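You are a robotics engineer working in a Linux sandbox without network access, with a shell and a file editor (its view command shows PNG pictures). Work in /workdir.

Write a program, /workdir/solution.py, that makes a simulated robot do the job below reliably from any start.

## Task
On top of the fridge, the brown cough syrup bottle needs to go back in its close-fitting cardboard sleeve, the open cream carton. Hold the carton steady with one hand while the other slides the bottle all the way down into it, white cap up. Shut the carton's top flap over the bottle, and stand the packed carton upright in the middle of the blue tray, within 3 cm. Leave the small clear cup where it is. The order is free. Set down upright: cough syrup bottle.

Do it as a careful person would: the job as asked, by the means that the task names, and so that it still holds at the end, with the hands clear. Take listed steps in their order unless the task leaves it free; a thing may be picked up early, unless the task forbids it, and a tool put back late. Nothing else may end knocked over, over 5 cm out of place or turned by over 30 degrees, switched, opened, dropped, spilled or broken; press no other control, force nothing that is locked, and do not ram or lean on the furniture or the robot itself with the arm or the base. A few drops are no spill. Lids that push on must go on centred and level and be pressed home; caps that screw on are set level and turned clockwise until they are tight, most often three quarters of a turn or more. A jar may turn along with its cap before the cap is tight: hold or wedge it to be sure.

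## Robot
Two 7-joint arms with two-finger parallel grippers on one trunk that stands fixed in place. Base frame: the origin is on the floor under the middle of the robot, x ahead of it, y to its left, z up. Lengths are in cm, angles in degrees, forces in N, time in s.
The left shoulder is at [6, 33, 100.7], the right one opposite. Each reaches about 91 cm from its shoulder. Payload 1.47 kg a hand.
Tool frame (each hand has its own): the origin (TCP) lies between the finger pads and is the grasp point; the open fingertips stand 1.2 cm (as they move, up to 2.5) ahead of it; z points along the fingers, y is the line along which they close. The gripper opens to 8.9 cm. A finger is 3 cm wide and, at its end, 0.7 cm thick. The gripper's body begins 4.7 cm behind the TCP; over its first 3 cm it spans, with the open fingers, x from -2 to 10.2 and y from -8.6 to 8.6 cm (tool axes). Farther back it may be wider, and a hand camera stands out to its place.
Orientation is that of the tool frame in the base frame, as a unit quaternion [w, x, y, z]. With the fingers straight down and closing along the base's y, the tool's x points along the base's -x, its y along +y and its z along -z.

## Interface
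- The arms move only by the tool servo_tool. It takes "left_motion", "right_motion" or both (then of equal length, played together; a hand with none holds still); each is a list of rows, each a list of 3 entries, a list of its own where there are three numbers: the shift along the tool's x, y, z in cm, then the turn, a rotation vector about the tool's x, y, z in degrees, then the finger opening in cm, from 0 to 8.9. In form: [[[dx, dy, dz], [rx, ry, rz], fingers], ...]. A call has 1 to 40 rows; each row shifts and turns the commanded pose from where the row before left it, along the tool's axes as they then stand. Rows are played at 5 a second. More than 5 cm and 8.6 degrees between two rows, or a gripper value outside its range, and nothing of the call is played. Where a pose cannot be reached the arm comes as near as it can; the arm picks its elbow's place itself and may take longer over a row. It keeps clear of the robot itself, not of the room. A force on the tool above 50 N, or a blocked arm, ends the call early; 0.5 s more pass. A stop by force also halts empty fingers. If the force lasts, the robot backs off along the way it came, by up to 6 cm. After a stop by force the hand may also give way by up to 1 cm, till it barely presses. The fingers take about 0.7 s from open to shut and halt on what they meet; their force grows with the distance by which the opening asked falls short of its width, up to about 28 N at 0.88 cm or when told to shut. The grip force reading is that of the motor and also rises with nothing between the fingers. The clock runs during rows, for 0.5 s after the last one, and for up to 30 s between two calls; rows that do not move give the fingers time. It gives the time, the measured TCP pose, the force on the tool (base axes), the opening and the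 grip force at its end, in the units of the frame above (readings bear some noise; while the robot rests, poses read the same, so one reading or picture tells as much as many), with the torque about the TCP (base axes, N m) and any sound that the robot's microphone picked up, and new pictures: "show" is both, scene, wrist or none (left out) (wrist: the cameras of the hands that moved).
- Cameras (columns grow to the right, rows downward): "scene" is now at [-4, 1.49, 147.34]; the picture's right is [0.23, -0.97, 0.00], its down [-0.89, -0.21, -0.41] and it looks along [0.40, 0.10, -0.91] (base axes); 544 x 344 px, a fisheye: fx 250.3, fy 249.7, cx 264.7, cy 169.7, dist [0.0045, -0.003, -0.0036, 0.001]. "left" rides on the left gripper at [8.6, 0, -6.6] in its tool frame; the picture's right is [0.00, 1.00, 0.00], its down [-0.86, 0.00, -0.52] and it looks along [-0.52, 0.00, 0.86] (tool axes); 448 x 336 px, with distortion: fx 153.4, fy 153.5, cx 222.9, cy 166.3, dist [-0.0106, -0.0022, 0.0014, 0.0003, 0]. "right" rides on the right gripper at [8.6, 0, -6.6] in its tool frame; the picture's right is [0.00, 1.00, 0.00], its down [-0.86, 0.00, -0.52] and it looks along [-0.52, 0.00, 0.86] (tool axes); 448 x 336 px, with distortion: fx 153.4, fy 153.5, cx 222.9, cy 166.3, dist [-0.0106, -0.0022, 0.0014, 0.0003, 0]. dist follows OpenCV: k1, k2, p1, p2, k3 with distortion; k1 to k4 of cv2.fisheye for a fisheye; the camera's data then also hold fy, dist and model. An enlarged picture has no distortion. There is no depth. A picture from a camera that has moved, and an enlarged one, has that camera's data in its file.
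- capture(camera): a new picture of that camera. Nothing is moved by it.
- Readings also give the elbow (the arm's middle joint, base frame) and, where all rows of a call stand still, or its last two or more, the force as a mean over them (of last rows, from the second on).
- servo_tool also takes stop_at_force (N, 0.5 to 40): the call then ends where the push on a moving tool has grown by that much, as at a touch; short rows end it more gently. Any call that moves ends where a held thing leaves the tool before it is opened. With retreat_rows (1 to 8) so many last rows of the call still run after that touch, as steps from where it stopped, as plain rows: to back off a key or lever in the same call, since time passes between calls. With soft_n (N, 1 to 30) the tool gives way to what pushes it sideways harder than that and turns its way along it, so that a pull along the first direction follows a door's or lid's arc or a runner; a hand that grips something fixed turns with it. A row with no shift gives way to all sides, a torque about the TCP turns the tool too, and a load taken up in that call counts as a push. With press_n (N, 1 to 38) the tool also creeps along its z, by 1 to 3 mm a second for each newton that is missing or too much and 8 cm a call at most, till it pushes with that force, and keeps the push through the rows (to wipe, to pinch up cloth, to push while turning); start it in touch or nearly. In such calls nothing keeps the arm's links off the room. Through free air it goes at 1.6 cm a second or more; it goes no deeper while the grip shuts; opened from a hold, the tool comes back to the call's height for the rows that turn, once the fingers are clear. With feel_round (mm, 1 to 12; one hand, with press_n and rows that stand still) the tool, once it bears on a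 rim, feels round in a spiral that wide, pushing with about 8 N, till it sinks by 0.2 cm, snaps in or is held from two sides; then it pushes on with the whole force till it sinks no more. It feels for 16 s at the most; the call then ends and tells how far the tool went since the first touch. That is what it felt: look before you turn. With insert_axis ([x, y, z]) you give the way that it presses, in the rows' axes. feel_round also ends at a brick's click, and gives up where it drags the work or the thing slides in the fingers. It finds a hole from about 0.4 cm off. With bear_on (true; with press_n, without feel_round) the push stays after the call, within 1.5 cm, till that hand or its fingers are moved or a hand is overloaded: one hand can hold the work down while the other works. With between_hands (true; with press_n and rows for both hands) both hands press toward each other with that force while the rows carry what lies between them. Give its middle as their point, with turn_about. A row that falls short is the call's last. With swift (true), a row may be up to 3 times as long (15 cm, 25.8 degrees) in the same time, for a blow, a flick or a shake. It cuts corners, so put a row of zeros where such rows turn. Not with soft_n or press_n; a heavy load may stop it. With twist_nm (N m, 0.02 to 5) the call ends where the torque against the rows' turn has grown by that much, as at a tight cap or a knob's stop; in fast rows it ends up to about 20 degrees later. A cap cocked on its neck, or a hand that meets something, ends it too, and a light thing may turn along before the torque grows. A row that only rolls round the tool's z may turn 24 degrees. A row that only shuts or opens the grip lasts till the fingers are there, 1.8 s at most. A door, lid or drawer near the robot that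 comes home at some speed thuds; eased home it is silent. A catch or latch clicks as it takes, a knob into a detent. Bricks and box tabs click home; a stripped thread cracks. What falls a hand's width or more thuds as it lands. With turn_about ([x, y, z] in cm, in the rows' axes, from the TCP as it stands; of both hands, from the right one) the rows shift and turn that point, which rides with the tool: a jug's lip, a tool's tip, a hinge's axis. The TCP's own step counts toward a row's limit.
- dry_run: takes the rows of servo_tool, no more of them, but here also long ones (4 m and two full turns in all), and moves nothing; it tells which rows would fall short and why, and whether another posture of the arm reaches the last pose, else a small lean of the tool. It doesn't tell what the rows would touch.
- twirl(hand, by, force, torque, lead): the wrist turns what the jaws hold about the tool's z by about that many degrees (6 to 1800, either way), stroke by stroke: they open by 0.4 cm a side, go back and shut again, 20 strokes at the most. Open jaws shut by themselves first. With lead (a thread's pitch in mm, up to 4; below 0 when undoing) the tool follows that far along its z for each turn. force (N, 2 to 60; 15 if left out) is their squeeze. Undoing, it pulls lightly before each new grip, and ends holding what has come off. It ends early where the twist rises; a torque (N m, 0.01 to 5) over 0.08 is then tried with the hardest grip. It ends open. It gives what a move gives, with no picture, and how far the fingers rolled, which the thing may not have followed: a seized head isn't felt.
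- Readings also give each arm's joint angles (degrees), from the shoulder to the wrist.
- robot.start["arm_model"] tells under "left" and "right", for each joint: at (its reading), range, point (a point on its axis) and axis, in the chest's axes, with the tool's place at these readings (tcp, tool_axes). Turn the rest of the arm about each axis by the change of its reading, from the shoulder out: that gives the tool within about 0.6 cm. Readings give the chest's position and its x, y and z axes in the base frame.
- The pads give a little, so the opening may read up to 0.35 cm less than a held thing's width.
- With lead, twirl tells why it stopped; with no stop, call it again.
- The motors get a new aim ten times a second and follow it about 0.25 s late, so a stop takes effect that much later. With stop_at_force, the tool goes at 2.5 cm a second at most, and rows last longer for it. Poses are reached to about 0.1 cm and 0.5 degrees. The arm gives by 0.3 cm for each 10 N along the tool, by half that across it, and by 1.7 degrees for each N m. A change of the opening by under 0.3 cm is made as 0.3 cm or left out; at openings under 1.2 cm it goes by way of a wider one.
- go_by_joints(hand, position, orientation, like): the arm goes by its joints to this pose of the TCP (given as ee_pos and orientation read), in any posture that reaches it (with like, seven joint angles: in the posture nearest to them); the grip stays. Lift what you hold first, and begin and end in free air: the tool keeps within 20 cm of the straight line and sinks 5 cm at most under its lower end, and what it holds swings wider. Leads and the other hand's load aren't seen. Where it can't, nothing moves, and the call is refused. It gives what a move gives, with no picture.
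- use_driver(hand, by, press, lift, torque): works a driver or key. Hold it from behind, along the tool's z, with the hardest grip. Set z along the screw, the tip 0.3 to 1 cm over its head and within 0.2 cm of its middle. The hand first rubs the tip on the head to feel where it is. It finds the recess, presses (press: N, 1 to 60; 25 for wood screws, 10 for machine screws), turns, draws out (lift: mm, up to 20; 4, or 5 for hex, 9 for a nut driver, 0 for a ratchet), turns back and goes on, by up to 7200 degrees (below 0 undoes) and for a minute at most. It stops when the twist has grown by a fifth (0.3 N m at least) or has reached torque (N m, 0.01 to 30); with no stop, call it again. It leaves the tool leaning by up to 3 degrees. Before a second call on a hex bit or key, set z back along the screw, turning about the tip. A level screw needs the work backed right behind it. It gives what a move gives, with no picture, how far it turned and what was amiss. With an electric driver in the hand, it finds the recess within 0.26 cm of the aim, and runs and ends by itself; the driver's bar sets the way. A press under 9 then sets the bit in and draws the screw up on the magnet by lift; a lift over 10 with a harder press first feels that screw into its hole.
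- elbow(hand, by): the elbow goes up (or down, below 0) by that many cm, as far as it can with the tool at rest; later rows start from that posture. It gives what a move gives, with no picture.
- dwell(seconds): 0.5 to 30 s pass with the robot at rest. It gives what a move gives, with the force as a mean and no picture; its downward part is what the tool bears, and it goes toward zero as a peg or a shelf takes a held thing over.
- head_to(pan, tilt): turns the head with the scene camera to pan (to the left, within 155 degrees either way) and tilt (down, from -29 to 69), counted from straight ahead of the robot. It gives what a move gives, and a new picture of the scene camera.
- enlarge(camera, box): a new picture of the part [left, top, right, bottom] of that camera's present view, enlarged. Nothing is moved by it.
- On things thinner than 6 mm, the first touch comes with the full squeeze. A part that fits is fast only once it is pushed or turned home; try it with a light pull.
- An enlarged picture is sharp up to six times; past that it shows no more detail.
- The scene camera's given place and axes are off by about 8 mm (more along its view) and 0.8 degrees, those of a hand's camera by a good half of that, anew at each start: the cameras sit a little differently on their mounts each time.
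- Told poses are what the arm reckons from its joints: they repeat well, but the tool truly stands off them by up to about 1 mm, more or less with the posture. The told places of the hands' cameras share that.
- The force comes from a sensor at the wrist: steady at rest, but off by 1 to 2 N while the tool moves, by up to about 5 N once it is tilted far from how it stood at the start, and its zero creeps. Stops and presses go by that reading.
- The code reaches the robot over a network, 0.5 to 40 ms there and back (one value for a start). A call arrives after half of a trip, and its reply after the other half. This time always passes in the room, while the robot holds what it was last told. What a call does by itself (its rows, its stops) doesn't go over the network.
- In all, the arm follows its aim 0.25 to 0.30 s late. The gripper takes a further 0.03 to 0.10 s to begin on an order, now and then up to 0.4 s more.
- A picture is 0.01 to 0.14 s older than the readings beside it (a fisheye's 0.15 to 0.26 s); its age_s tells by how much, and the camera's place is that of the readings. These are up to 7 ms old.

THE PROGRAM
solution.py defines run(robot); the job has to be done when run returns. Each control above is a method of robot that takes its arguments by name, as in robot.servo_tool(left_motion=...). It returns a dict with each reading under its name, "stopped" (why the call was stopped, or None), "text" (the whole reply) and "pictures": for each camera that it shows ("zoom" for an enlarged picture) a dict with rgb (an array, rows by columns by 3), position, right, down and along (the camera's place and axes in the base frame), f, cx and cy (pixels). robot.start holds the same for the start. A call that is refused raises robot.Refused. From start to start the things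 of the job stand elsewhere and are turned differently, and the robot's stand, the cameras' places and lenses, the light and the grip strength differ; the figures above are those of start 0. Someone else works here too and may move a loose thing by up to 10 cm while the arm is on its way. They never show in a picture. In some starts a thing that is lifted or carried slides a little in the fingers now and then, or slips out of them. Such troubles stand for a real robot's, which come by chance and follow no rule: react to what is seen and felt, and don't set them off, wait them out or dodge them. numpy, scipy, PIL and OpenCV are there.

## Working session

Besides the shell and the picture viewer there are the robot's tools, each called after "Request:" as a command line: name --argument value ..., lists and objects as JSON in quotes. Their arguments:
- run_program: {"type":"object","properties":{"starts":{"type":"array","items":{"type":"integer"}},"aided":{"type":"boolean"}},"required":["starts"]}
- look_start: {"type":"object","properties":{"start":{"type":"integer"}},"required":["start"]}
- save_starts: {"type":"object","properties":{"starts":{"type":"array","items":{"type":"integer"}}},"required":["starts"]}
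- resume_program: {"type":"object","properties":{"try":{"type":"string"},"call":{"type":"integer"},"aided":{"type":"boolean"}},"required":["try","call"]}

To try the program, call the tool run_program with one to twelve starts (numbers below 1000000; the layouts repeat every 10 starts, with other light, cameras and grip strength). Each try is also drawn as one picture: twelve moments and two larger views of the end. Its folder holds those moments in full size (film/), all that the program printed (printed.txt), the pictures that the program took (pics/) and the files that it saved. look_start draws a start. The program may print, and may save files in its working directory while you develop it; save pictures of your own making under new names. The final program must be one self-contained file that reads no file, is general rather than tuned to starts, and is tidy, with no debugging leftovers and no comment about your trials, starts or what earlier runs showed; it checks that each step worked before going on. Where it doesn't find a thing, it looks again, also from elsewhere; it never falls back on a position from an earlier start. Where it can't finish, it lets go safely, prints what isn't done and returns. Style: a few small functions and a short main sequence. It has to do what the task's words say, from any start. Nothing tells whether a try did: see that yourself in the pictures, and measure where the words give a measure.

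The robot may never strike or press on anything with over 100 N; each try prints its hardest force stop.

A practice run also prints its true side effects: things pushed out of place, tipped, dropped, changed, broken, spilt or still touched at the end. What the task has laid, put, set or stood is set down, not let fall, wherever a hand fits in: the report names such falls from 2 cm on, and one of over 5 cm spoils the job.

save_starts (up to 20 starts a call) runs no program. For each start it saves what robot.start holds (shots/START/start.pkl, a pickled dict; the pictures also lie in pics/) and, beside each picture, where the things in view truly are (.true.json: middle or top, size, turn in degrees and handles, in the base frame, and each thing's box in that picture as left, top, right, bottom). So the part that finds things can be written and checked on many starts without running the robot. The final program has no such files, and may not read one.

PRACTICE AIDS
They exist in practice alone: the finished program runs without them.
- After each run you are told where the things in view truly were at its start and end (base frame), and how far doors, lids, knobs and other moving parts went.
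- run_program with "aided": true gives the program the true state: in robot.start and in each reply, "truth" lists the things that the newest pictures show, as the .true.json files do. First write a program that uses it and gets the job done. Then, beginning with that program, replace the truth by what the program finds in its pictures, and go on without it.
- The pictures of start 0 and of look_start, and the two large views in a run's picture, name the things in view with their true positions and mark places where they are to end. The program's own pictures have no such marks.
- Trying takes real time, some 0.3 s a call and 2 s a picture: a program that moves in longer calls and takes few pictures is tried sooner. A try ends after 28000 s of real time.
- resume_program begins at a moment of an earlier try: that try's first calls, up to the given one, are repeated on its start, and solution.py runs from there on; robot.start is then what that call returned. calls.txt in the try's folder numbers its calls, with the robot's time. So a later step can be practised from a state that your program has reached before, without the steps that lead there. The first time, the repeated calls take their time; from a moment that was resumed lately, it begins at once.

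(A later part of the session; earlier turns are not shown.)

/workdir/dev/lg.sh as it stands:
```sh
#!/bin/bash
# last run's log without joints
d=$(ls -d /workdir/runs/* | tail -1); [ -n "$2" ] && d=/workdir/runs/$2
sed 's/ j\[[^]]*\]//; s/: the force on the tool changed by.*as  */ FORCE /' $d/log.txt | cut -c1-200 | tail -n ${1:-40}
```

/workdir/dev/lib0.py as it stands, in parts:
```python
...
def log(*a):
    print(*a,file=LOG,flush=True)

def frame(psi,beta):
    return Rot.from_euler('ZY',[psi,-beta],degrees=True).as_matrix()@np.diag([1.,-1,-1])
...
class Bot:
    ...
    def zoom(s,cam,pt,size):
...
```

View /workdir/pics/m.png

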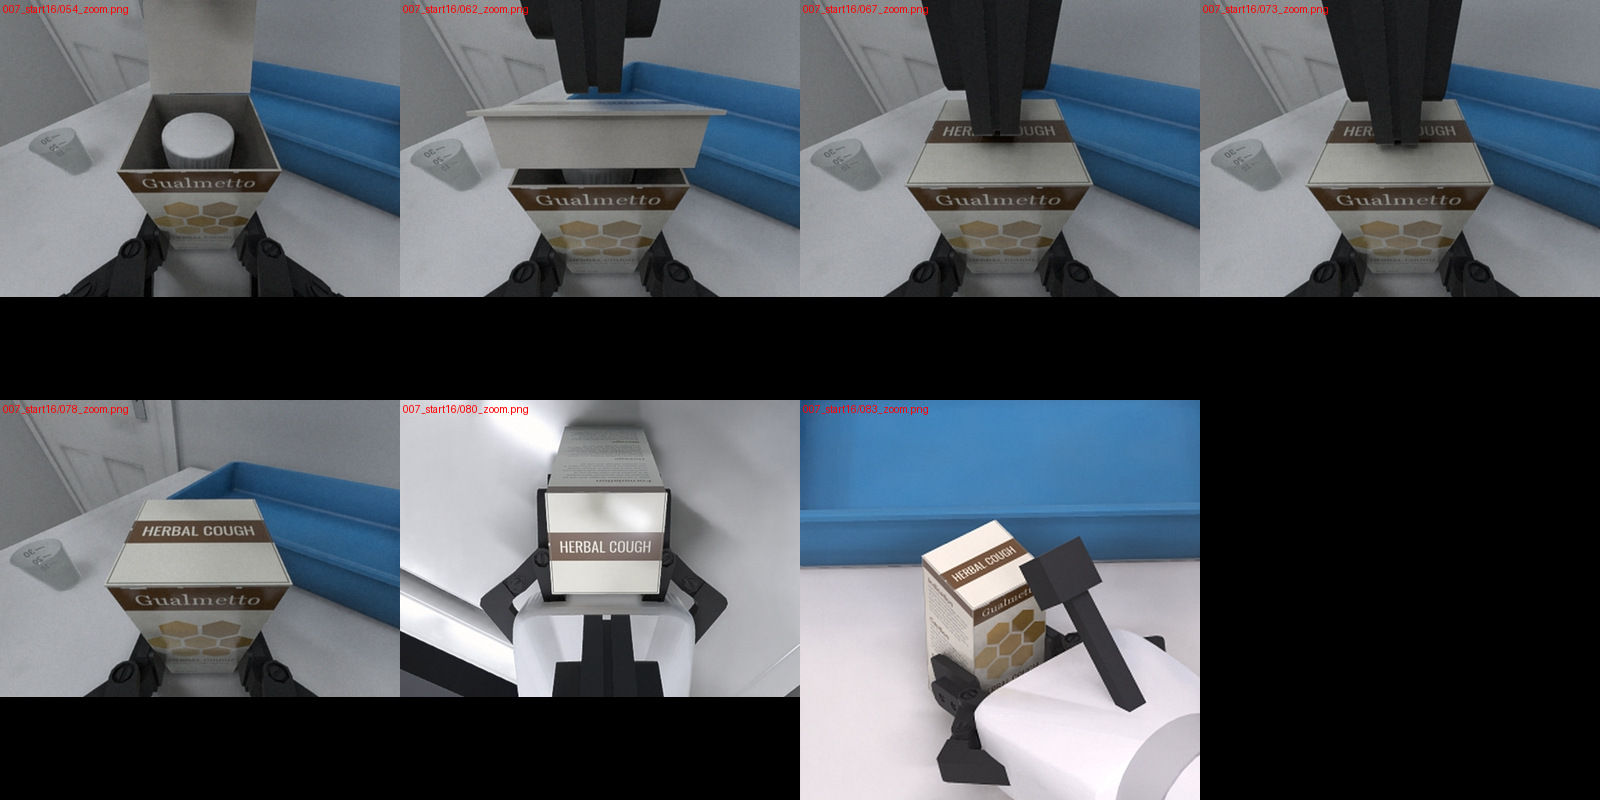

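```bash
cd /workdir/dev
cat > rect.py <<'E'
import json,cv2,numpy as np,glob
from PIL import Image
ims=[]
for i in [0,2,4,5,9,7]:
    f=glob.glob(f'/workdir/runs/002_start{i}/pics/*zoom.png')[0]; c=json.load(open(f[:-3]+'json')); im=np.array(Image.open(f).convert('RGB'))
    X,Y=np.meshgrid(np.arange(105,25,-.2),np.arange(40,-45,-.2),indexing='ij')
    d=np.stack([X,Y,85+0*X],-1)-c['position']; z=d@c['along']
    o=cv2.remap(im,(c['cx']+c['f']*(d@c['right'])/z).astype('f'),(c['cy']+c['f']*(d@c['down'])/z).astype('f'),1)
    for x in range(30,105,10): cv2.putText(o,str(x),(0,int((105-x)*5)),0,.35,(255,0,0)); o[int((105-x)*5),::4]=(255,0,0)
    for y in range(-40,40,10): cv2.putText(o,str(y),(int((40-y)*5),398),0,.35,(255,0,0)); o[::4,int((40-y)*5)]=(255,0,0)
    ims.append(o)
Image.fromarray(np.vstack([np.hstack(ims[:3]),np.hstack(ims[3:])])).save('/workdir/pics/m.png')
E
python3 rect.py
```

```text
(no output)
```

View /workdir/pics/m.png

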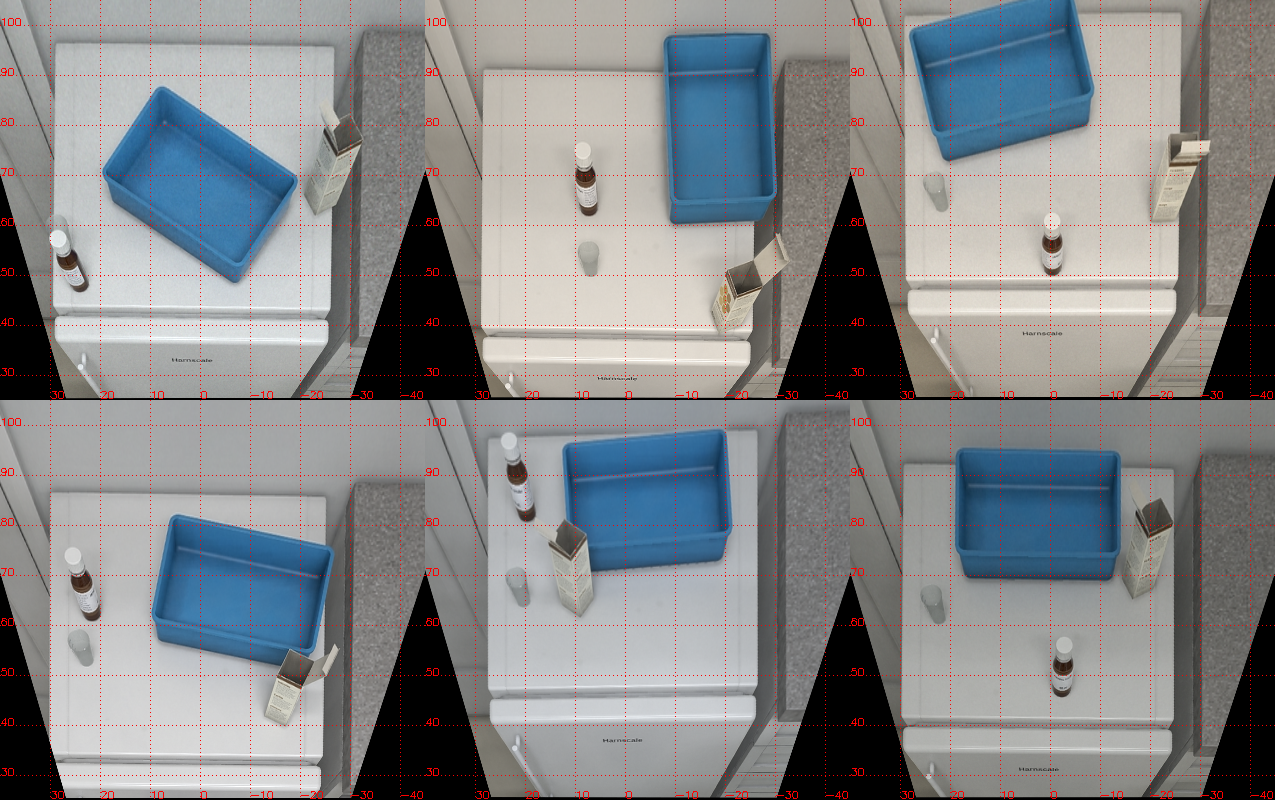

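```bash
cd /workdir/dev
cat > p0_head.py <<'E'
"""Pack the cough syrup bottle into its carton, shut the flap and stand the carton in the tray.

Each round looks at the fridge top and does the one step that is due, so a thing that has been
moved or has slipped is simply dealt with in the next round.
A hand's pose is [x, y, z, heading, lean]; its jaws always close along a level line.
"""
from collections import namedtuple
from itertools import product

import cv2
import numpy as np
from scipy.optimize import least_squares
from scipy.spatial.transform import Rotation

TOP = 85.0                  # height of the fridge top
FRIDGE = (26.5, 27.2)       # half its depth and width
HALF, RIM = 2.35, 10.7      # carton: half its width, its height
RADIUS, TALL = 1.9, 9.9     # bottle: radius, height with the cap
TIP = 2.45                  # nearly shut fingertips stand this far ahead of the TCP
SAFE = TOP + 22             # empty hands travel at this height
WIDE = 7.6                  # finger opening on the way to a thing
UP = np.array([0., 0., 1.])

# kind is "bottle", "open" or "shut" (the carton), "tray", "cup" or "fridge". p is the middle of
# its foot, R its axes: z to its top, x to the carton's hinge.
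Thing = namedtuple("Thing", "kind p R")


class Trouble(Exception):
    """A step did not work, so the hands let go and the robot looks again."""


def unit(heading):
    a = np.radians(heading)
    return np.stack([np.cos(a), np.sin(a), 0 * a], -1)


def bearing(v):
    return np.degrees(np.arctan2(v[..., 1], v[..., 0]))


def wrap(angle, middle=0.):
    return middle + (angle - middle + 180) % 360 - 180


def turned(axes, *angles):
    """Rotation matrices from Euler angles, which may be arrays."""
    angles = np.stack(np.broadcast_arrays(*angles), -1)
    matrices = Rotation.from_euler(axes, angles.reshape(-1, len(axes)), degrees=True).as_matrix()
    return matrices.reshape(angles.shape[:-1] + (3, 3))


def frame(pose):
    """Tool axes of a pose: the camera is on the heading's side, and lean swings the fingers that way."""
    return turned("ZYX", pose[..., 3], -pose[..., 4], 180)


def shifted(pose, by):
    return np.concatenate([pose[..., :3] + by, pose[..., 3:]], -1)


def backed(pose, distance):
    return shifted(pose, -distance * frame(pose)[..., 2])


def raised(pose, height=SAFE):
    return shifted(pose, max(0., height - pose[2]) * UP)


def standing(thing):
    return thing.R[2, 2] > 0.7


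def middle(thing):
    return thing.p + 5 * thing.R[:, 2]
E
cat > p1_arm.py <<'E'


# ---------------------------------------------------------------- arms

class Arm:
    """One arm. Rows start from the commanded pose, so that pose is kept here."""

    def __init__(self, robot, side):
        self.robot, self.side, self.reply = robot, side, robot.start
        self.sign = 1 if side == "left" else -1
        self.shoulder = np.array(robot.start["chest position"]) + [6, 33 * self.sign, 0]
        self.rest = np.array([35, 42 * self.sign, TOP + 32, 0, 0.])
        self.fingers, self.loaded = 8.9, False
        self.pose = np.array([0, 0, 0, -150. * self.sign, 0])
        self.pose = self.measured()

    def read(self, name):
        return np.array(self.reply[f"{self.side}_{name}"])

    def measured(self):
        R = Rotation.from_quat(np.roll(self.read("orientation"), -1)).as_matrix()
        heading = wrap(bearing(R[:, 1]) + 90, self.pose[3])
        return np.r_[self.read("ee_pos"), heading, np.degrees(np.arctan2(R[2, 0], -R[2, 2]))]

    def rows(self, poses, step, turn):
        rows, last = [], self.pose
        for pose in poses:
            count = max(np.linalg.norm((pose - last)[:3]) / step, np.linalg.norm((pose - last)[3:]) / turn)
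            path = np.linspace(last, pose, int(count) + 2)
            for a, b in zip(path, path[1:]):
                spin = Rotation.from_matrix(frame(a).T @ frame(b)).as_rotvec(degrees=True)
                rows.append([(frame(a).T @ (b - a)[:3]).tolist(), spin.tolist(), self.fingers])
            last = pose
        return rows

    def can(self, *poses):
        reply = self.robot.dry_run(**{f"{self.side}_motion": self.rows(poses, 25, 40)})
        return f"{self.side} hand would fall short" not in reply

    def go(self, *poses, step=4., touch=None):
        """Move through the poses. With touch (N) stop at such a force, and tell whether it came."""
        rows = self.rows(poses, step, 8)
        for i in range(0, len(rows), 40):
            guard = {"stop_at_force": touch} if touch else {}
            self.reply = self.robot.servo_tool(**{f"{self.side}_motion": rows[i:i + 40]}, **guard)
            stopped = self.reply["stopped"] or ""
            if stopped or "out of reach" in self.reply["text"]:
                self.pose = self.measured()
                if touch and "as much as was asked" in stopped:
                    return True
                raise Trouble(stopped or f"the {self.side} hand fell short")
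        self.pose = poses[-1]
        return False

    def grip(self, opening):
        self.fingers = opening
        self.go(*[self.pose] * 3)

    def holds(self, width):
        return abs(self.read("grip_width") - width) < 0.4 and self.read("grip_force") > 3

    def set_down(self, lowest):
        """Lower the load till it stands."""
        goal = shifted(self.pose, (lowest - self.pose[2]) * UP)
        if not self.go(goal, step=0.4, touch=2.5):
            raise Trouble("nothing to stand the load on")

    def release(self, opening=WIDE):
        self.grip(opening)
        self.loaded = False
        self.go(backed(self.pose, 7), step=2)

    def park(self):
        """Go beside the fridge, out of the head camera's view, with the elbow up."""
        if np.allclose(self.pose, self.rest):
            return
        aside = np.r_[self.rest[:3], self.pose[3], 0]
        self.go(raised(self.pose), aside)
        self.reply = self.robot.go_by_joints(hand=self.side, position=self.rest[:3].tolist(),
                                             orientation=[0, 1, 0, 0], like=[-17, -35, 0, 107, 0, 108, -17])
        self.pose = self.rest
E
cat > p3_plan.py <<'E'


# ---------------------------------------------------------------- planning

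# Solid parts as boxes, (middle, half sizes) in the thing's own axes.
BODY = ((0, 0, RIM / 2), (HALF, HALF, RIM / 2))
BOXES = {
    "shut": [BODY],
    "open": [BODY, ((3.1, 0, 11.7), (0.7, HALF, 1)), ((4.4, 0, 14), (0.7, HALF, 1.3))],
    "bottle": [((0, 0, TALL / 2), (RADIUS, RADIUS, TALL / 2))],
    "cup": [((0, 0, 2.1), (2.4, 2.4, 2.4))],
    "tray": [((s * 9, 0, 2.5), (0.7, 15, 2.7)) for s in (-1, 1)]
    + [((0, s * 14.5, 2.5), (9.5, 0.7, 2.7)) for s in (-1, 1)],
    "fridge": [((FRIDGE[0] + 22, 0, 0), (20, 90, 90)), ((0, -FRIDGE[1] - 32, 0), (36, 30, 5))],  # wall, counter
}
# A hand as slabs of points: ranges along its x, y (mirrored) and z.
SLABS = [((-1.5, 1.5), (3.8, 4.6), (-1, 2)), ((-1.6, 1.6), (3.8, 6), (-3.5, -2)), ((-1.9, 1.9), (0, 8), (-8, -4.7)),
         ((-3.6, 3.6), (0, 5), (-15, -10)), ((7, 10.2), (0, 1.7), (-9, -5.3)), ((-4.5, 4.5), (0, 4.5), (-29, -18))]
GRIP_HEIGHTS = {"bottle": (6,), "shut": (8.1,), "open": (9.6, 11.1, 7.6)}
Station = namedtuple("Station", "holder filler carton")


def lattice(*ranges, step=2.):
    ticks = [np.linspace(a, b, int(np.ceil((b - a) / step)) + 1) for a, b in ranges]
    return np.array(list(product(*ticks)))


HAND = np.vstack([lattice(*slab, step=3) * [1, s, 1] for slab in SLABS for s in (-1, 1)])


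def clearance(points, things):
    """For each set of points, its least distance from the things."""
    least = np.full(points.shape[:-2], 9.)
    for thing in things:
        local = (points - thing.p) @ thing.R
        for centre, half in BOXES[thing.kind]:
            gap = np.linalg.norm(np.maximum(np.abs(local - centre) - half, 0), axis=-1)
            least = np.minimum(least, gap.min(-1))
    return least


def placed(points, p, R):
    return p[..., None, :] + points @ np.swapaxes(R, -1, -2)


def hand_room(poses, things):
    """How far the hand stays from the things at these poses and on its way in."""
    return np.minimum(*[clearance(placed(HAND, p[..., :3], frame(p)), things) for p in (poses, backed(poses, 4))])


def hull(kind):
    return np.vstack([lattice(*[(c - h, c + h) for c, h in zip(*box)], step=2.8) for box in BOXES[kind]])


def facing(arm, poses):
    """The poses with their headings counted within the range of the arm's last joint."""
    poses = np.array(poses, float)
    poses[..., 3] = wrap(poses[..., 3], bearing(poses[..., :3] - arm.shoulder))
    return poses


def strain(arm, poses):
    """How awkward the poses are for the arm; 100 or more is out of its reach."""
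    z = frame(poses)[..., 2]
    flange = poses[..., :3] - 24.7 * z - arm.shoulder
    along = np.sum(flange * z, -1)
    wrist = np.hypot(along, np.linalg.norm(flange - along[..., None] * z, axis=-1) - 7.6)
    twist = np.abs(wrap(poses[..., 3] - bearing(poses[..., :3] - arm.shoulder)))
    askew = np.abs(poses[..., 4]) * np.sin(np.radians(np.minimum(np.where(poses[..., 4] < 0, 180 - twist, twist), 90)))
    return (twist / 90 + askew / 12 + np.maximum(wrist - 56, 0) / 2 + np.maximum(30 - wrist, 0) / 2
            + 100 * ((wrist > 63) | (twist > 165)))


def inset(fridge, points):
    """How far the points lie inside the fridge top's edges."""
    return (FRIDGE - np.abs((points - fridge.p) @ fridge.R)[..., :2]).min(-1)


def free_spots(scene):
    """Points of the fridge top that lie neither near its edges nor in the tray."""
    fridge, tray = scene["fridge"], scene["tray"]
    spots = fridge.p + lattice((6 - FRIDGE[0], 6), (6 - FRIDGE[1], FRIDGE[1] - 6), (0, 0), step=2.5) @ fridge.R.T
    return spots[(np.abs((spots - tray.p) @ tray.R)[:, :2] - [9.5, 15]).max(1) > 3.5]


def holding_pose(p, heading):
    """From the carton's front, low and almost level, which leaves its top free for the other hand."""
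    tcp = p - 1.8 * unit(heading) + 4 * UP
    return np.concatenate([tcp, np.stack([heading, 70 + 0 * heading], -1)], -1)


def above(p, height, heading):
    """The upright pose whose fingertips are at that height over the point."""
    return np.concatenate([p + (height + TIP) * UP, np.stack(np.broadcast_arrays(heading + 0 * p[..., 0], 0), -1)], -1)


def within_reach(filler, carton_p, heading, bottle_p):
    """Whether the filling hand can take a bottle there without meeting the holding arm or the carton."""
    away = bottle_p - carton_p
    beside = filler.sign * np.sum(away * unit(heading + 90), -1)
    ahead = np.sum(away * unit(heading), -1)
    upright = above(bottle_p, 21, bearing(bottle_p - filler.shoulder))
    return (beside > 12.5 - np.clip(ahead, 0, 12)) & (np.linalg.norm(away, axis=-1) > 12) & (strain(filler, upright) < 100)


def choose_station(arms, scene):
    """Where and how the carton should stand for filling, and which hand holds it."""
    carton, bottle = scene["carton"], scene["bottle"]
    fixed = [thing for name, thing in scene.items() if name not in ("carton", "bottle")]
    spots, best = free_spots(scene), (100, None)
    for holder, filler in (arms, arms[::-1]):
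        p = np.repeat(spots, 5, 0)
        heading = bearing(p - holder.shoulder) + np.tile([-30, -15, 0, 15, 30], len(spots))
        bonus = np.zeros(len(p))
        if standing(carton):
            p, heading, bonus = np.vstack([p, carton.p]), np.r_[heading, bearing(carton.R[:, 0])], np.r_[bonus, 8]
        hold = holding_pose(p, heading)
        room = np.minimum(hand_room(hold, fixed), clearance(placed(hull("open"), p, turned("Z", heading)), fixed))
        edge = inset(scene["fridge"], p)
        slack = bonus / 8
        cost = (strain(holder, hold) + strain(filler, above(p, 21, heading)) / 2
                + strain(filler, above(p + 8 * unit(heading), 17, heading)) / 2
                + np.maximum(4 - room, 0) * 2 + np.maximum(11 - edge, 0) / 2 - bonus + (holder.sign > 0)
                + 4 * ~(within_reach(filler, p, heading, bottle.p) & standing(bottle))
                + 200 * ((room < 2.2 - slack) | (edge < 4) | (np.linalg.norm(p - holder.shoulder, axis=1) < 54 - 3 * slack)
                         | (np.abs(wrap(heading - bearing(p - holder.shoulder))) > 36)))
        i = cost.argmin()
        if cost[i] < min(best[0], 40):
            best = cost[i], Station(holder, filler, Thing("open", p[i], turned("Z", heading[i])))
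    if best[1] is None:
        raise Trouble("no room to fill the carton")
    return best[1]


def grips(thing, stand_up):
    """Poses that take the thing, each with the lean at which it is put down again and a cost."""
    axis = thing.R[:, 2]
    if standing(thing):
        headings = bearing(thing.R[:, 0]) + np.arange(0, 360, 30 if thing.kind == "bottle" else 90)
        options = [(height, heading, lean, lean, rank + abs(lean - 20 * (thing.kind != "open")) / 25)
                   for rank, height in enumerate(GRIP_HEIGHTS[thing.kind]) for heading in headings for lean in (0, 20, 35, 50)]
    elif stand_up:
        options = [(6, bearing(-axis), 40, -50, 1), (6, bearing(-axis), 50, -40, 1), (6, bearing(axis), -30, 60, 0)]
    else:
        options = [(5, bearing(s * axis), lean, lean, lean / 25) for s in (-1, 1) for lean in (0, 20, 35, 50)]
    for height, heading, lean, final, cost in options:
        pose = np.r_[thing.p + height * axis, heading, lean]
        lowest = placed(HAND + [0, 0, 0.4], pose[:3], frame(pose))[:, 2].min()
        pose = shifted(pose, max(0., TOP + 0.9 - lowest) * UP)
        if hand_room(pose, [thing]) > 0.55:
            yield pose, final, cost


def in_hand(thing, pose):
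    return Thing(thing.kind, (thing.p - pose[:3]) @ frame(pose), frame(pose).T @ thing.R)


def drops(arm, load, lean, spots, headings):
    """Hand poses that put the load on the spots, with its x axis along the headings if they are given."""
    level = frame(np.array([0, 0, 0, 0, lean]))
    if headings is None:
        turns = np.array([-50, -25, 0, 25, 50]) + 180 * (lean < 0)
        headings = (bearing(spots - arm.shoulder)[:, None] + turns).ravel()
        spots = np.repeat(spots, len(turns), 0)
    else:
        headings = headings - bearing(level @ load.R[:, 0])
    poses = np.c_[spots, headings, np.full(len(spots), lean)]
    poses[:, :2] -= (frame(poses) @ middle(load))[:, :2]
    poses[:, 2] -= (placed(hull(load.kind), load.p, load.R) @ level[2]).min()
    return facing(arm, poses)


def lift_for(load, start, end, things):
    """The least lift with which hand and load clear everything on the straight way."""
    points = np.vstack([HAND, placed(hull(load.kind), load.p, load.R)])
    for lift in (2.5, 7.5, 13, 18):
        path = shifted(np.linspace(start, end, 25), lift * UP)
        cloud = placed(points, path[:, :3], frame(path))
        near = np.minimum(clearance(cloud[[0, -1]], things).min(), 2.2)
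        if clearance(cloud, things).min() >= near and cloud[..., 2].min() > TOP + 1.5:
            break
    return lift


def plan_move(arms, scene, name, spots, costs, headings=None, stand_up=True):
    """The best way to take a thing to one of the spots: (arm, grip pose, end pose, lift), or None."""
    thing, others = scene[name], [t for key, t in scene.items() if key != name]
    plans = []
    for arm, (grip, lean, cost) in product(arms, list(grips(thing, stand_up))):
        grip, room = facing(arm, grip), hand_room(grip, others)
        cost += max(strain(arm, grip), strain(arm, backed(grip, 8))) + max(3 - room, 0) * 2
        if cost > 99 or room < 0.6:
            continue
        load = in_hand(thing, grip)
        ends = drops(arm, load, lean, spots, headings)
        total = cost + np.repeat(costs, len(ends) // len(spots)) + strain(arm, shifted(ends, 5 * UP))
        order = np.argsort(total)[:60]
        ends, total = ends[order], total[order]
        cloud = placed(placed(hull(thing.kind), load.p, load.R), ends[:, :3], frame(ends))
        room = np.minimum(hand_room(ends, others), clearance(cloud, others))
        total += np.maximum(4 - room, 0) * 2 + 100 * (room < 1.3)
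        plans += [(total[i], arm, grip, ends[i]) for i in np.argsort(total)[:2] if total[i] < 100]
    for _, arm, grip, end in sorted(plans, key=lambda plan: plan[0])[:14]:
        lift, hover = lift_for(in_hand(thing, grip), grip, end, others), backed(grip, 8)
        if arm.can(raised(hover), hover, grip, shifted(grip, lift * UP), shifted(end, lift * UP), end, backed(end, 7)):
            return arm, grip, end, lift
    return None
E
cat > p4_job.py <<'E'


# ---------------------------------------------------------------- the job

def approach(eyes, arm, thing, grip):
    """Bring the open hand round the thing, steered by the hand's camera. Returns the thing as seen."""
    arm.fingers = WIDE
    arm.go(raised(backed(grip, 8)), backed(grip, 8))
    for distance in (5, 0):
        seen = eyes.inspect(arm, thing)
        turn = 0.
        if thing.kind != "bottle" or not standing(thing):
            k = 0 if standing(thing) else 2
            turn = wrap(bearing(seen.R[:, k]) - bearing(thing.R[:, k]))
        grip = np.r_[middle(seen) + turned("Z", turn) @ (grip[:3] - middle(thing)), grip[3] + turn, grip[4]]
        thing = seen
        if arm.go(backed(grip, distance + 3 + 2 * (distance == 0)), backed(grip, distance), step=0.5, touch=4):
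            raise Trouble("the hand met something on its way in")
    return thing


def close_on(arm, opening, width):
    arm.grip(opening)
    if not arm.holds(width):
        raise Trouble("the fingers closed on nothing of the right width")


def move(eyes, scene, name, plan):
    """Carry a thing as planned and set it down by touch."""
    arm, grip, end, lift = plan
    bias = eyes.bias.copy()
    approach(eyes, arm, scene[name], grip)
    end = shifted(end, eyes.bias - bias)
    width = 2 * (RADIUS if name == "bottle" else HALF)
    close_on(arm, 0 if name == "bottle" else width - 0.55, width)
    arm.loaded = True
    arm.go(shifted(arm.pose, lift * UP), shifted(end, lift * UP), step=2.5)
    if inset(scene["fridge"], end[:3]) > 0 and np.linalg.norm((end[:3] - scene["tray"].p)[:2]) < 6:
        end = shifted(end, (eyes.inspect(arm, scene["tray"]).p - scene["tray"].p - eyes.bias + bias) * [1, 1, 0])
    arm.go(shifted(end, lift * UP), shifted(end, 2.5 * UP), step=1.5)
    arm.set_down(end[2] - 1.5)
    arm.release()


def bring(eyes, arms, scene, name, spots, costs, headings=None):
    """Stand a thing on one of the spots or, where no one grip does that, get it within easy reach first."""
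    plan = plan_move(arms, scene, name, spots, costs, headings)
    near = free_spots(scene)
    handy = np.linalg.norm((near - [52, 0, TOP]), axis=1) / 5
    for stand_up in (True, False):
        plan = plan or plan_move(arms, scene, name, near, handy, stand_up=stand_up)
    if plan is None:
        raise Trouble(f"no way to take the {name}")
    move(eyes, scene, name, plan)


def take_bottle(eyes, arm, scene, heading):
    """Take the bottle by its cap from straight above."""
    bottle, others = scene["bottle"], [t for name, t in scene.items() if name != "bottle"]
    poses = facing(arm, above(np.tile(bottle.p, (5, 1)), TALL - 1.3, heading + np.array([0, -30, 30, -60, 60])))
    grip = poses[np.argmax(np.minimum(hand_room(poses, others), 3) - strain(arm, poses))]
    approach(eyes, arm, bottle, grip)
    close_on(arm, 0, 2.9)
    arm.loaded = True


def slide_in(eyes, holder, arm, carton):
    """Line the bottle up over the held carton by the holding hand's camera and lower it in."""
    heading = wrap(bearing(carton.R[:, 0]), bearing(carton.p - arm.shoulder))
    over = above(carton.p, RIM + 2 + TALL - 1.3, heading)
    arm.go(raised(arm.pose, over[2]), shifted(over, 8 * arm.sign * carton.R[:, 1]), over, step=2.5)
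    for attempt in range(4):
        for _ in range(3):
            bottle = eyes.carried_bottle(holder, arm)
            load = in_hand(bottle, arm.pose)
            lean = arm.pose[4] - np.degrees(np.arcsin((carton.R[:, 2] - bottle.R[:, 2]) @ -carton.R[:, 0]))
            pose = np.r_[arm.pose[:4], lean]
            pose[:3] = carton.p + (RIM + 0.8) * carton.R[:, 2] - frame(pose) @ load.p
            done = np.linalg.norm((pose - arm.pose)[:2]) < 0.08
            arm.go(pose, pose, step=0.5)
            if done:
                break
        arm.go(shifted(pose, (TOP + RIM + TIP + 0.15 - pose[2]) * UP), step=0.5, touch=3 + attempt)
        if arm.pose[2] < TOP + RIM + TIP + 0.6:
            arm.grip(3.4)
            arm.loaded = False
            return
        arm.go(pose, step=1)
    raise Trouble("the bottle does not go in")


def press_home(arm, carton):
    """Feel for the cap with shut fingers and push on it. Tells whether the bottle is in the carton."""
    heading = arm.pose[3]
    arm.go(above(carton.p, RIM + 2.5, heading))
    arm.grip(0)
    touched = arm.go(above(carton.p, TALL - 0.6, heading), step=0.3, touch=5)
    return touched and arm.pose[2] - TIP < TOP + RIM - 0.1


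def shut_flap(arm, carton):
    """Sweep the flap over from behind with shut fingers and press it down till its tongue is home."""
    heading, ahead = arm.pose[3], carton.R[:, 0]

    def at(along, height):
        return above(carton.p + along * ahead, RIM + height, heading)

    arm.go(at(0, 6.3), at(8, 6.3), at(8, 2.4))
    arm.go(at(0.7, 2.4), step=0.8)
    touched = arm.go(at(0.7, -0.5), step=0.3, touch=4)
    flat = touched and arm.pose[2] - TIP < TOP + RIM + 0.5
    arm.go(at(0.7, 6.3))
    return flat


def hold_carton(eyes, station):
    holder, carton = station.holder, station.carton
    approach(eyes, holder, carton, facing(holder, holding_pose(carton.p, bearing(carton.R[:, 0]))))
    close_on(holder, 2 * HALF - 0.35, 2 * HALF)
    return eyes.held_carton(holder)


def pack(eyes, scene, station):
    holder, filler, _ = station
    carton = hold_carton(eyes, station)
    take_bottle(eyes, filler, scene, bearing(carton.R[:, 0]))
    slide_in(eyes, holder, filler, carton)
    if not press_home(filler, carton):
        raise Trouble("the bottle is not all the way in")
    if not shut_flap(filler, carton):
        raise Trouble("flap")
    filler.park()
    holder.release()


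def run(robot):
    arms = Arm(robot, "right"), Arm(robot, "left")
    eyes, packed = Eyes(robot), False
    for _ in range(8):
        try:
            for arm in arms:
                arm.park()
            scene = eyes.survey(packed)
            if packed:
                if np.linalg.norm((scene["carton"].p - scene["tray"].p)[:2]) < 1.8 and standing(scene["carton"]):
                    print("done")
                    return
                bring(eyes, arms, scene, "carton", scene["tray"].p[None] + 0.3 * UP, np.zeros(1))
                continue
            station = choose_station(arms, scene)
            p, heading = station.carton.p, bearing(station.carton.R[:, 0])
            if not (standing(scene["bottle"]) and within_reach(station.filler, p, heading, scene["bottle"].p)):
                spots = free_spots(scene)
                good = np.all([within_reach(station.filler, p, heading, spots + 2 * unit(a)) for a in (0, 90, 180, 270)], 0)
                spots = spots[good]
                bring(eyes, arms, scene, "bottle", spots, np.maximum(11 - inset(scene["fridge"], spots), 0) / 2)
            elif not np.allclose(p, scene["carton"].p):
                bring(eyes, arms, scene, "carton", p[None], np.zeros(1), np.array([heading]))
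            else:
                pack(eyes, scene, station)
                packed = True
        except Trouble as trouble:
            print("trouble:", trouble)
            for arm in arms:
                if not np.allclose(arm.pose, arm.rest):
                    arm.release()
E
cat > shim_log.py <<'E'


# ======== dev logging
import pickle, time, traceback
np.set_printoptions(precision=2, suppress=True, linewidth=200)
_LOG = open('log.txt', 'w')
def log(*a): print(*a, file=_LOG, flush=True)
TRUTH = {}
class Spy:
    def __init__(s, robot):
        s._r = robot; s.start = robot.start; s.Refused = robot.Refused; s.n = 0; s.note(robot.start); s.clock = 0
    def note(s, r):
        for t in r.get('truth') or []:
            k = {'cough syrup bottle': 'bottle', 'opened cough syrup carton': 'carton', 'cough syrup carton flap': 'flap', 'blue stock tray': 'tray', 'dosing cup': 'cup'}.get(t['name'], t['name'])
            TRUTH[k + ('_top' if 'top' in t else '')] = dict(t, n=s.n)
    def __getattr__(s, name):
        def call(**kw):
            s.n += 1
            r = getattr(s._r, name)(**kw); s.note(r)
            who = '<'.join(f.name for f in traceback.extract_stack()[-2:-6:-1] if f.name not in ('go', 'run', 'call', '_run'))
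            h = kw.get('hand') or ('left' if 'left_motion' in kw else 'right')
            if name in ('servo_tool', 'go_by_joints'):
                R = Rotation.from_quat(np.roll(r[h + '_orientation'], -1)).as_matrix()
                st = (r['stopped'] or '').replace('the force on the tool changed by as much as was asked', 'TOUCH').split(';')[0]
                ex = {k: v for k, v in r.items() if k == 'heard' or 'out of reach' in k}
                log(f"#{s.n} {r['clock']:.0f}s {who} {h[0]} {np.array(r[h+'_ee_pos'])} h{bearing(R[:,1])+90:.0f} l{np.degrees(np.arctan2(R[2,0],-R[2,2])):.1f} F{r[h+'_force']} w{r[h+'_grip_width']} g{r[h+'_grip_force']} j{np.round(r[h+'_joint angles']).astype(int).tolist()}", st, ex or '')
            if name == 'dry_run' and 'short' in r['text']: log(f"#{s.n} dry", r['text'][:170])
            return r
        return call
_plan_move = plan_move
def plan_move(arms, scene, name, *a, **k):
    t = time.time(); plan = _plan_move(arms, scene, name, *a, **k)
    log('PLAN', name, plan and (plan[0].side,) + plan[1:], f'{time.time()-t:.1f}s'); return plan
_choose_station = choose_station
def choose_station(*a):
    st = _choose_station(*a); log('STATION', st.holder.side, st.carton.p, round(bearing(st.carton.R[:, 0]))); return st
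_print = print
def print(*a, **k):
    if 'file' not in k: log('PRINT', *a)
    _print(*a, **k)
_run = run
def run(robot): _run(Spy(robot))
E
cat > shim_truth.py <<'E'


# ======== dev: truth in place of vision, recording the pictures
def true_thing(kind):
    t = TRUTH['carton' if kind in ('open', 'shut') else 'tray_top' if kind == 'tray' else kind]
    if kind == 'tray': return Thing(kind, np.r_[t['top'][:2], TOP], turned('Z', t['yaw']))
    c = np.array(t['centre'])
    return Thing(kind, np.r_[c[:2], TOP], turned('Z', t['yaw'] + 90))
class Eyes:
    def __init__(s, robot):
        s.robot = robot; s.bias = np.zeros(3); s.k = 0; s.front = None
        robot.head_to(pan=0, tilt=45)
    def keep(s, tag, pic, **kw):
        s.k += 1; pickle.dump(dict(tag=tag, pic=pic, truth={k: v for k, v in TRUTH.items()}, n=s.robot.n, **kw), open(f'd{s.k:02d}_{tag}.pkl', 'wb')); return pic
    def zoom(s, arm, point, size):
        R = frame(arm.pose); d = (point - arm.pose[:3]) @ R - [8.6, 0, -6.6]
        c = np.array([d[1], d @ [-.86, 0, -.52], d @ [-.52, 0, .86]])
        uv = np.array([223, 166]) + 153 * c[:2] / c[2]; hw = size / 2 * 153 / c[2] * np.array([4 / 3, 1])
        box = np.r_[np.maximum(uv - hw, 0), np.minimum(uv + hw, [448, 336])].astype(int).tolist()
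        return s.robot.enlarge(camera=arm.side, box=box)['pictures']['zoom']
    def survey(s, packed):
        pic = s.keep('survey', s.robot.enlarge(camera='scene', box=[170, 80, 350, 260])['pictures']['zoom'], packed=packed)
        scene = {'tray': true_thing('tray'), 'carton': true_thing('shut' if packed else 'open')}
        if not packed: scene['bottle'] = true_thing('bottle')
        if 'cup' in TRUTH: scene['cup'] = true_thing('cup')
        if s.front is None:
            fr = {476: 43, 517: 42, 623: 38.5, 633: 49, 505: 46, 610: 35, 478: 42, 492: 42, 451: 41, 837: 46}
            s.front = fr.get(int(round(scene['bottle'].p[0] * 10)), 45)
        scene['fridge'] = Thing('fridge', np.array([s.front + 26.5, 1.8, TOP]), np.eye(3))
        log('SCENE', {k: (t.p[:2], round(bearing(t.R[:, 0]))) for k, t in scene.items()})
        return scene
    def inspect(s, arm, thing):
        s.keep('inspect', s.zoom(arm, middle(thing) + 2 * UP, 40 if thing.kind == 'tray' else 18), thing=tuple(thing), pose=arm.pose)
        t = true_thing(thing.kind)
        if np.linalg.norm(t.p - thing.p) > 0.5: log('MOVED', thing.kind, thing.p, t.p)
        if np.linalg.norm(t.p - thing.p) > 3.5 and thing.kind != 'tray': raise Trouble('moved')
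        return t
    def held_carton(s, arm):
        s.keep('held', s.robot.enlarge(camera=arm.side, box=[64, 0, 384, 240])['pictures']['zoom'], pose=arm.pose)
        return true_thing('open')
    def carried_bottle(s, holder, arm):
        s.keep('carried', s.robot.enlarge(camera=holder.side, box=[64, 0, 384, 240])['pictures']['zoom'], pose=arm.pose)
        c = np.array(TRUTH['bottle']['centre'])
        log('   bottle', TRUTH['bottle']['centre'], TRUTH['bottle']['tilt'], 'lid', TRUTH.get('lid', {}).get('centre'))
        return Thing('bottle', c - 4.8 * UP, np.eye(3))
E
cat > build.sh <<'E'
#!/bin/bash
cd /workdir/dev; cat p0_head.py p1_arm.py $( [ -f p2_see.py ] && echo p2_see.py) p3_plan.py p4_job.py "$@" > ../solution.py; python3 -c "import ast;ast.parse(open('../solution.py').read())"
E
chmod +x build.sh; ./build.sh shim_log.py shim_truth.py
cat > offline.py <<'E'
import sys,time,os; sys.path.insert(0,'/workdir'); os.chdir('/tmp')
import pickle, solution as S, numpy as np
from solution import *
class Rb:
    start=pickle.load(open('/workdir/shots/0/start.pkl','rb'))
    def dry_run(s,**k): return {}
arms=Arm(Rb(),'right'),Arm(Rb(),'left')
for a in arms: a.pose=a.rest
L=[(43,(47.6,24),(64.6,-22.9,29),(63.4,.6,-33),(55,26.8)),(42,(51.7,18.2),(48.6,5.4,96),(72.7,16.5,-74),(50,26)),(38.5,(62.3,7.9),(40.6,-19.8,-159),(74.4,-16.8,-87),(50,7.4)),(49,(63.3,26.4),(57.4,-12.3,-63),(75.4,6.9,70),(71,27)),(46,(50.5,-.2),(61.6,-22,92),(83.4,9.2,-166),(62.9,22)),(35,(61,20.9),(42.2,-16.6,155),(61.9,-8.3,-11),(51.9,22)),(42,(47.8,25.4),(52.8,-10,-89),(72.8,-2.4,1),(50,16.4)),(42,(49.2,-2.7),(70.7,-17.9,27),(80.4,2,180),(63.4,22)),(41,(45.1,13.5),(49.6,-13.8,126),(76.4,3.1,86),(55,7.8)),(46,(83.7,21.2),(65.6,10.9,54),(81.4,-2.9,-176),(66.2,22))]
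def mk(l):
    T=lambda k,v,o=0: Thing(k,np.array([v[0],v[1],TOP]),turned('Z',(v[2] if len(v)>2 else 0)+o))
    return dict(fridge=T('fridge',(l[0]+26.5,1.8)),bottle=T('bottle',l[1]),carton=T('open',l[2],90),tray=T('tray',l[3]),cup=T('cup',l[4]))
if __name__=='__main__':
  S.log=S._print
  for i,l in enumerate(L):
    sc=mk(l); t=time.time(); st=S.choose_station(arms,sc); p,h=st.carton.p,bearing(st.carton.R[:,0])
    S._print(i,'bottle ok',within_reach(st.filler,p,h,sc['bottle'].p),round(time.time()-t,1))
    S.plan_move(arms,sc,'carton',p[None],np.zeros(1),np.array([h]))
    sc['carton']=st.carton._replace(kind='shut'); del sc['bottle']
    S.plan_move(arms,sc,'carton',sc['tray'].p[None]+.3*UP,np.zeros(1))
E
python3 offline.py 2>&1 | sed 's/array//g; s/  */ /g'
```

```text
STATION right [49. 10.53 85. ] 30
0 bottle ok True 0.1
PLAN carton ('right', ([ 64.6, -22.9, 94.6, 119. , 0. ]), ([49. , 10.53, 94.6 , 30.35, 0. ]), 7.5) 0.0s
PLAN carton ('right', ([49. , 10.53, 93.1 , 30.35, 20. ]), ([63.4 , 0.6 , 93.4 , 30.35, 20. ]), 7.5) 0.1s
STATION right [52.82 5.54 85. ] 39
1 bottle ok True 0.3
PLAN carton ('left', ([48.6, 5.4, 94.6, 6. , 0. ]), ([ 52.82, 5.54, 94.6 , -140.54, 0. ]), 2.5) 0.0s
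PLAN carton ('left', ([ 52.82, 5.54, 93.1 , -50.54, 35. ]), ([ 72.7 , 16.5 , 93.4 , -13.88, 35. ]), 7.5) 0.1s
STATION left [ 49.32 -14.41 85. ] -48
2 bottle ok False 0.3
PLAN carton ('left', ([ 40.6, -19.8, 94.6, -69. , 20. ]), ([ 49.32, -14.41, 94.6 , -47.57, 20. ]), 2.5) 0.0s
PLAN carton ('right', ([ 49.32, -14.41, 93.1 , 42.43, 20. ]), ([ 74.4 , -16.8 , 93.4 , 13.33, 20. ]), 7.5) 0.1s
STATION right [55. 15.52 85. ] 45
3 bottle ok True 0.2
PLAN carton ('right', ([ 57.4, -12.3, 94.6, 27. , 20. ]), ([55. , 15.52, 94.6 , 44.72, 20. ]), 7.5) 0.0s
PLAN carton ('right', ([55. , 15.52, 93.1 , 44.72, 50. ]), ([75.4, 6.9, 93.4, 29.9, 50. ]), 7.5) 0.0s
STATION right [56.82 13.02 85. ] 42
4 bottle ok False 0.3
PLAN carton None 0.0s
PLAN carton ('left', ([ 56.82, 13.02, 93.1 , -47.83, 50. ]), ([ 83.4 , 9.2 , 93.4 , -17.08, 50. ]), 7.5) 0.0s
STATION right [45.82 3.05 85. ] 42
5 bottle ok True 0.2
PLAN carton ('right', ([ 42.2, -16.6, 94.6, -115. , 0. ]), ([45.82, 3.05, 94.6 , 42.16, 0. ]), 2.5) 0.0s
PLAN carton ('right', ([45.82, 3.05, 93.1 , 42.16, 20. ]), ([61.9 , -8.3 , 93.4 , 23.84, 20. ]), 7.5) 0.1s
STATION right [52.82 5.54 85. ] 39
6 bottle ok True 0.2
PLAN carton ('right', ([ 52.8, -10. , 94.6, 1. , 0. ]), ([52.82, 5.54, 94.6 , 39.46, 0. ]), 2.5) 0.0s
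PLAN carton ('right', ([52.82, 5.54, 93.1 , 39.46, 35. ]), ([72.8 , -2.4 , 93.4 , 24.62, 35. ]), 7.5) 0.1s
STATION right [55.23 15.52 85. ] 45
7 bottle ok False 0.3
PLAN carton None 0.0s
PLAN carton ('right', ([55.23, 15.52, 93.1 , 44.58, 50. ]), ([80.4, 2. , 93.4, 25.2, 50. ]), 7.5) 0.0s
STATION right [51.82 -1.94 85. ] 34
8 bottle ok True 0.3
PLAN carton ('left', ([ 49.6, -13.8, 94.6, -144. , 0. ]), ([51.82, -1.94, 94.6 , 34.13, 0. ]), 2.5) 0.0s
PLAN carton ('left', ([ 51.82, -1.94, 93.1 , -55.87, 35. ]), ([ 76.4, 3.1, 93.4, -23. , 35. ]), 7.5) 0.1s
STATION right [56.82 18.01 85. ] 45
9 bottle ok False 0.3
PLAN carton ('left', ([ 65.6, 10.9, 94.6, -36. , 0. ]), ([ 56.82, 18.01, 94.6 , -134.89, 0. ]), 2.5) 0.0s
PLAN carton ('right', ([56.82, 18.01, 93.1 , 45.11, 50. ]), ([81.4 , -2.9 , 93.4 , 21.77, 50. ]), 7.5) 0.0s
```

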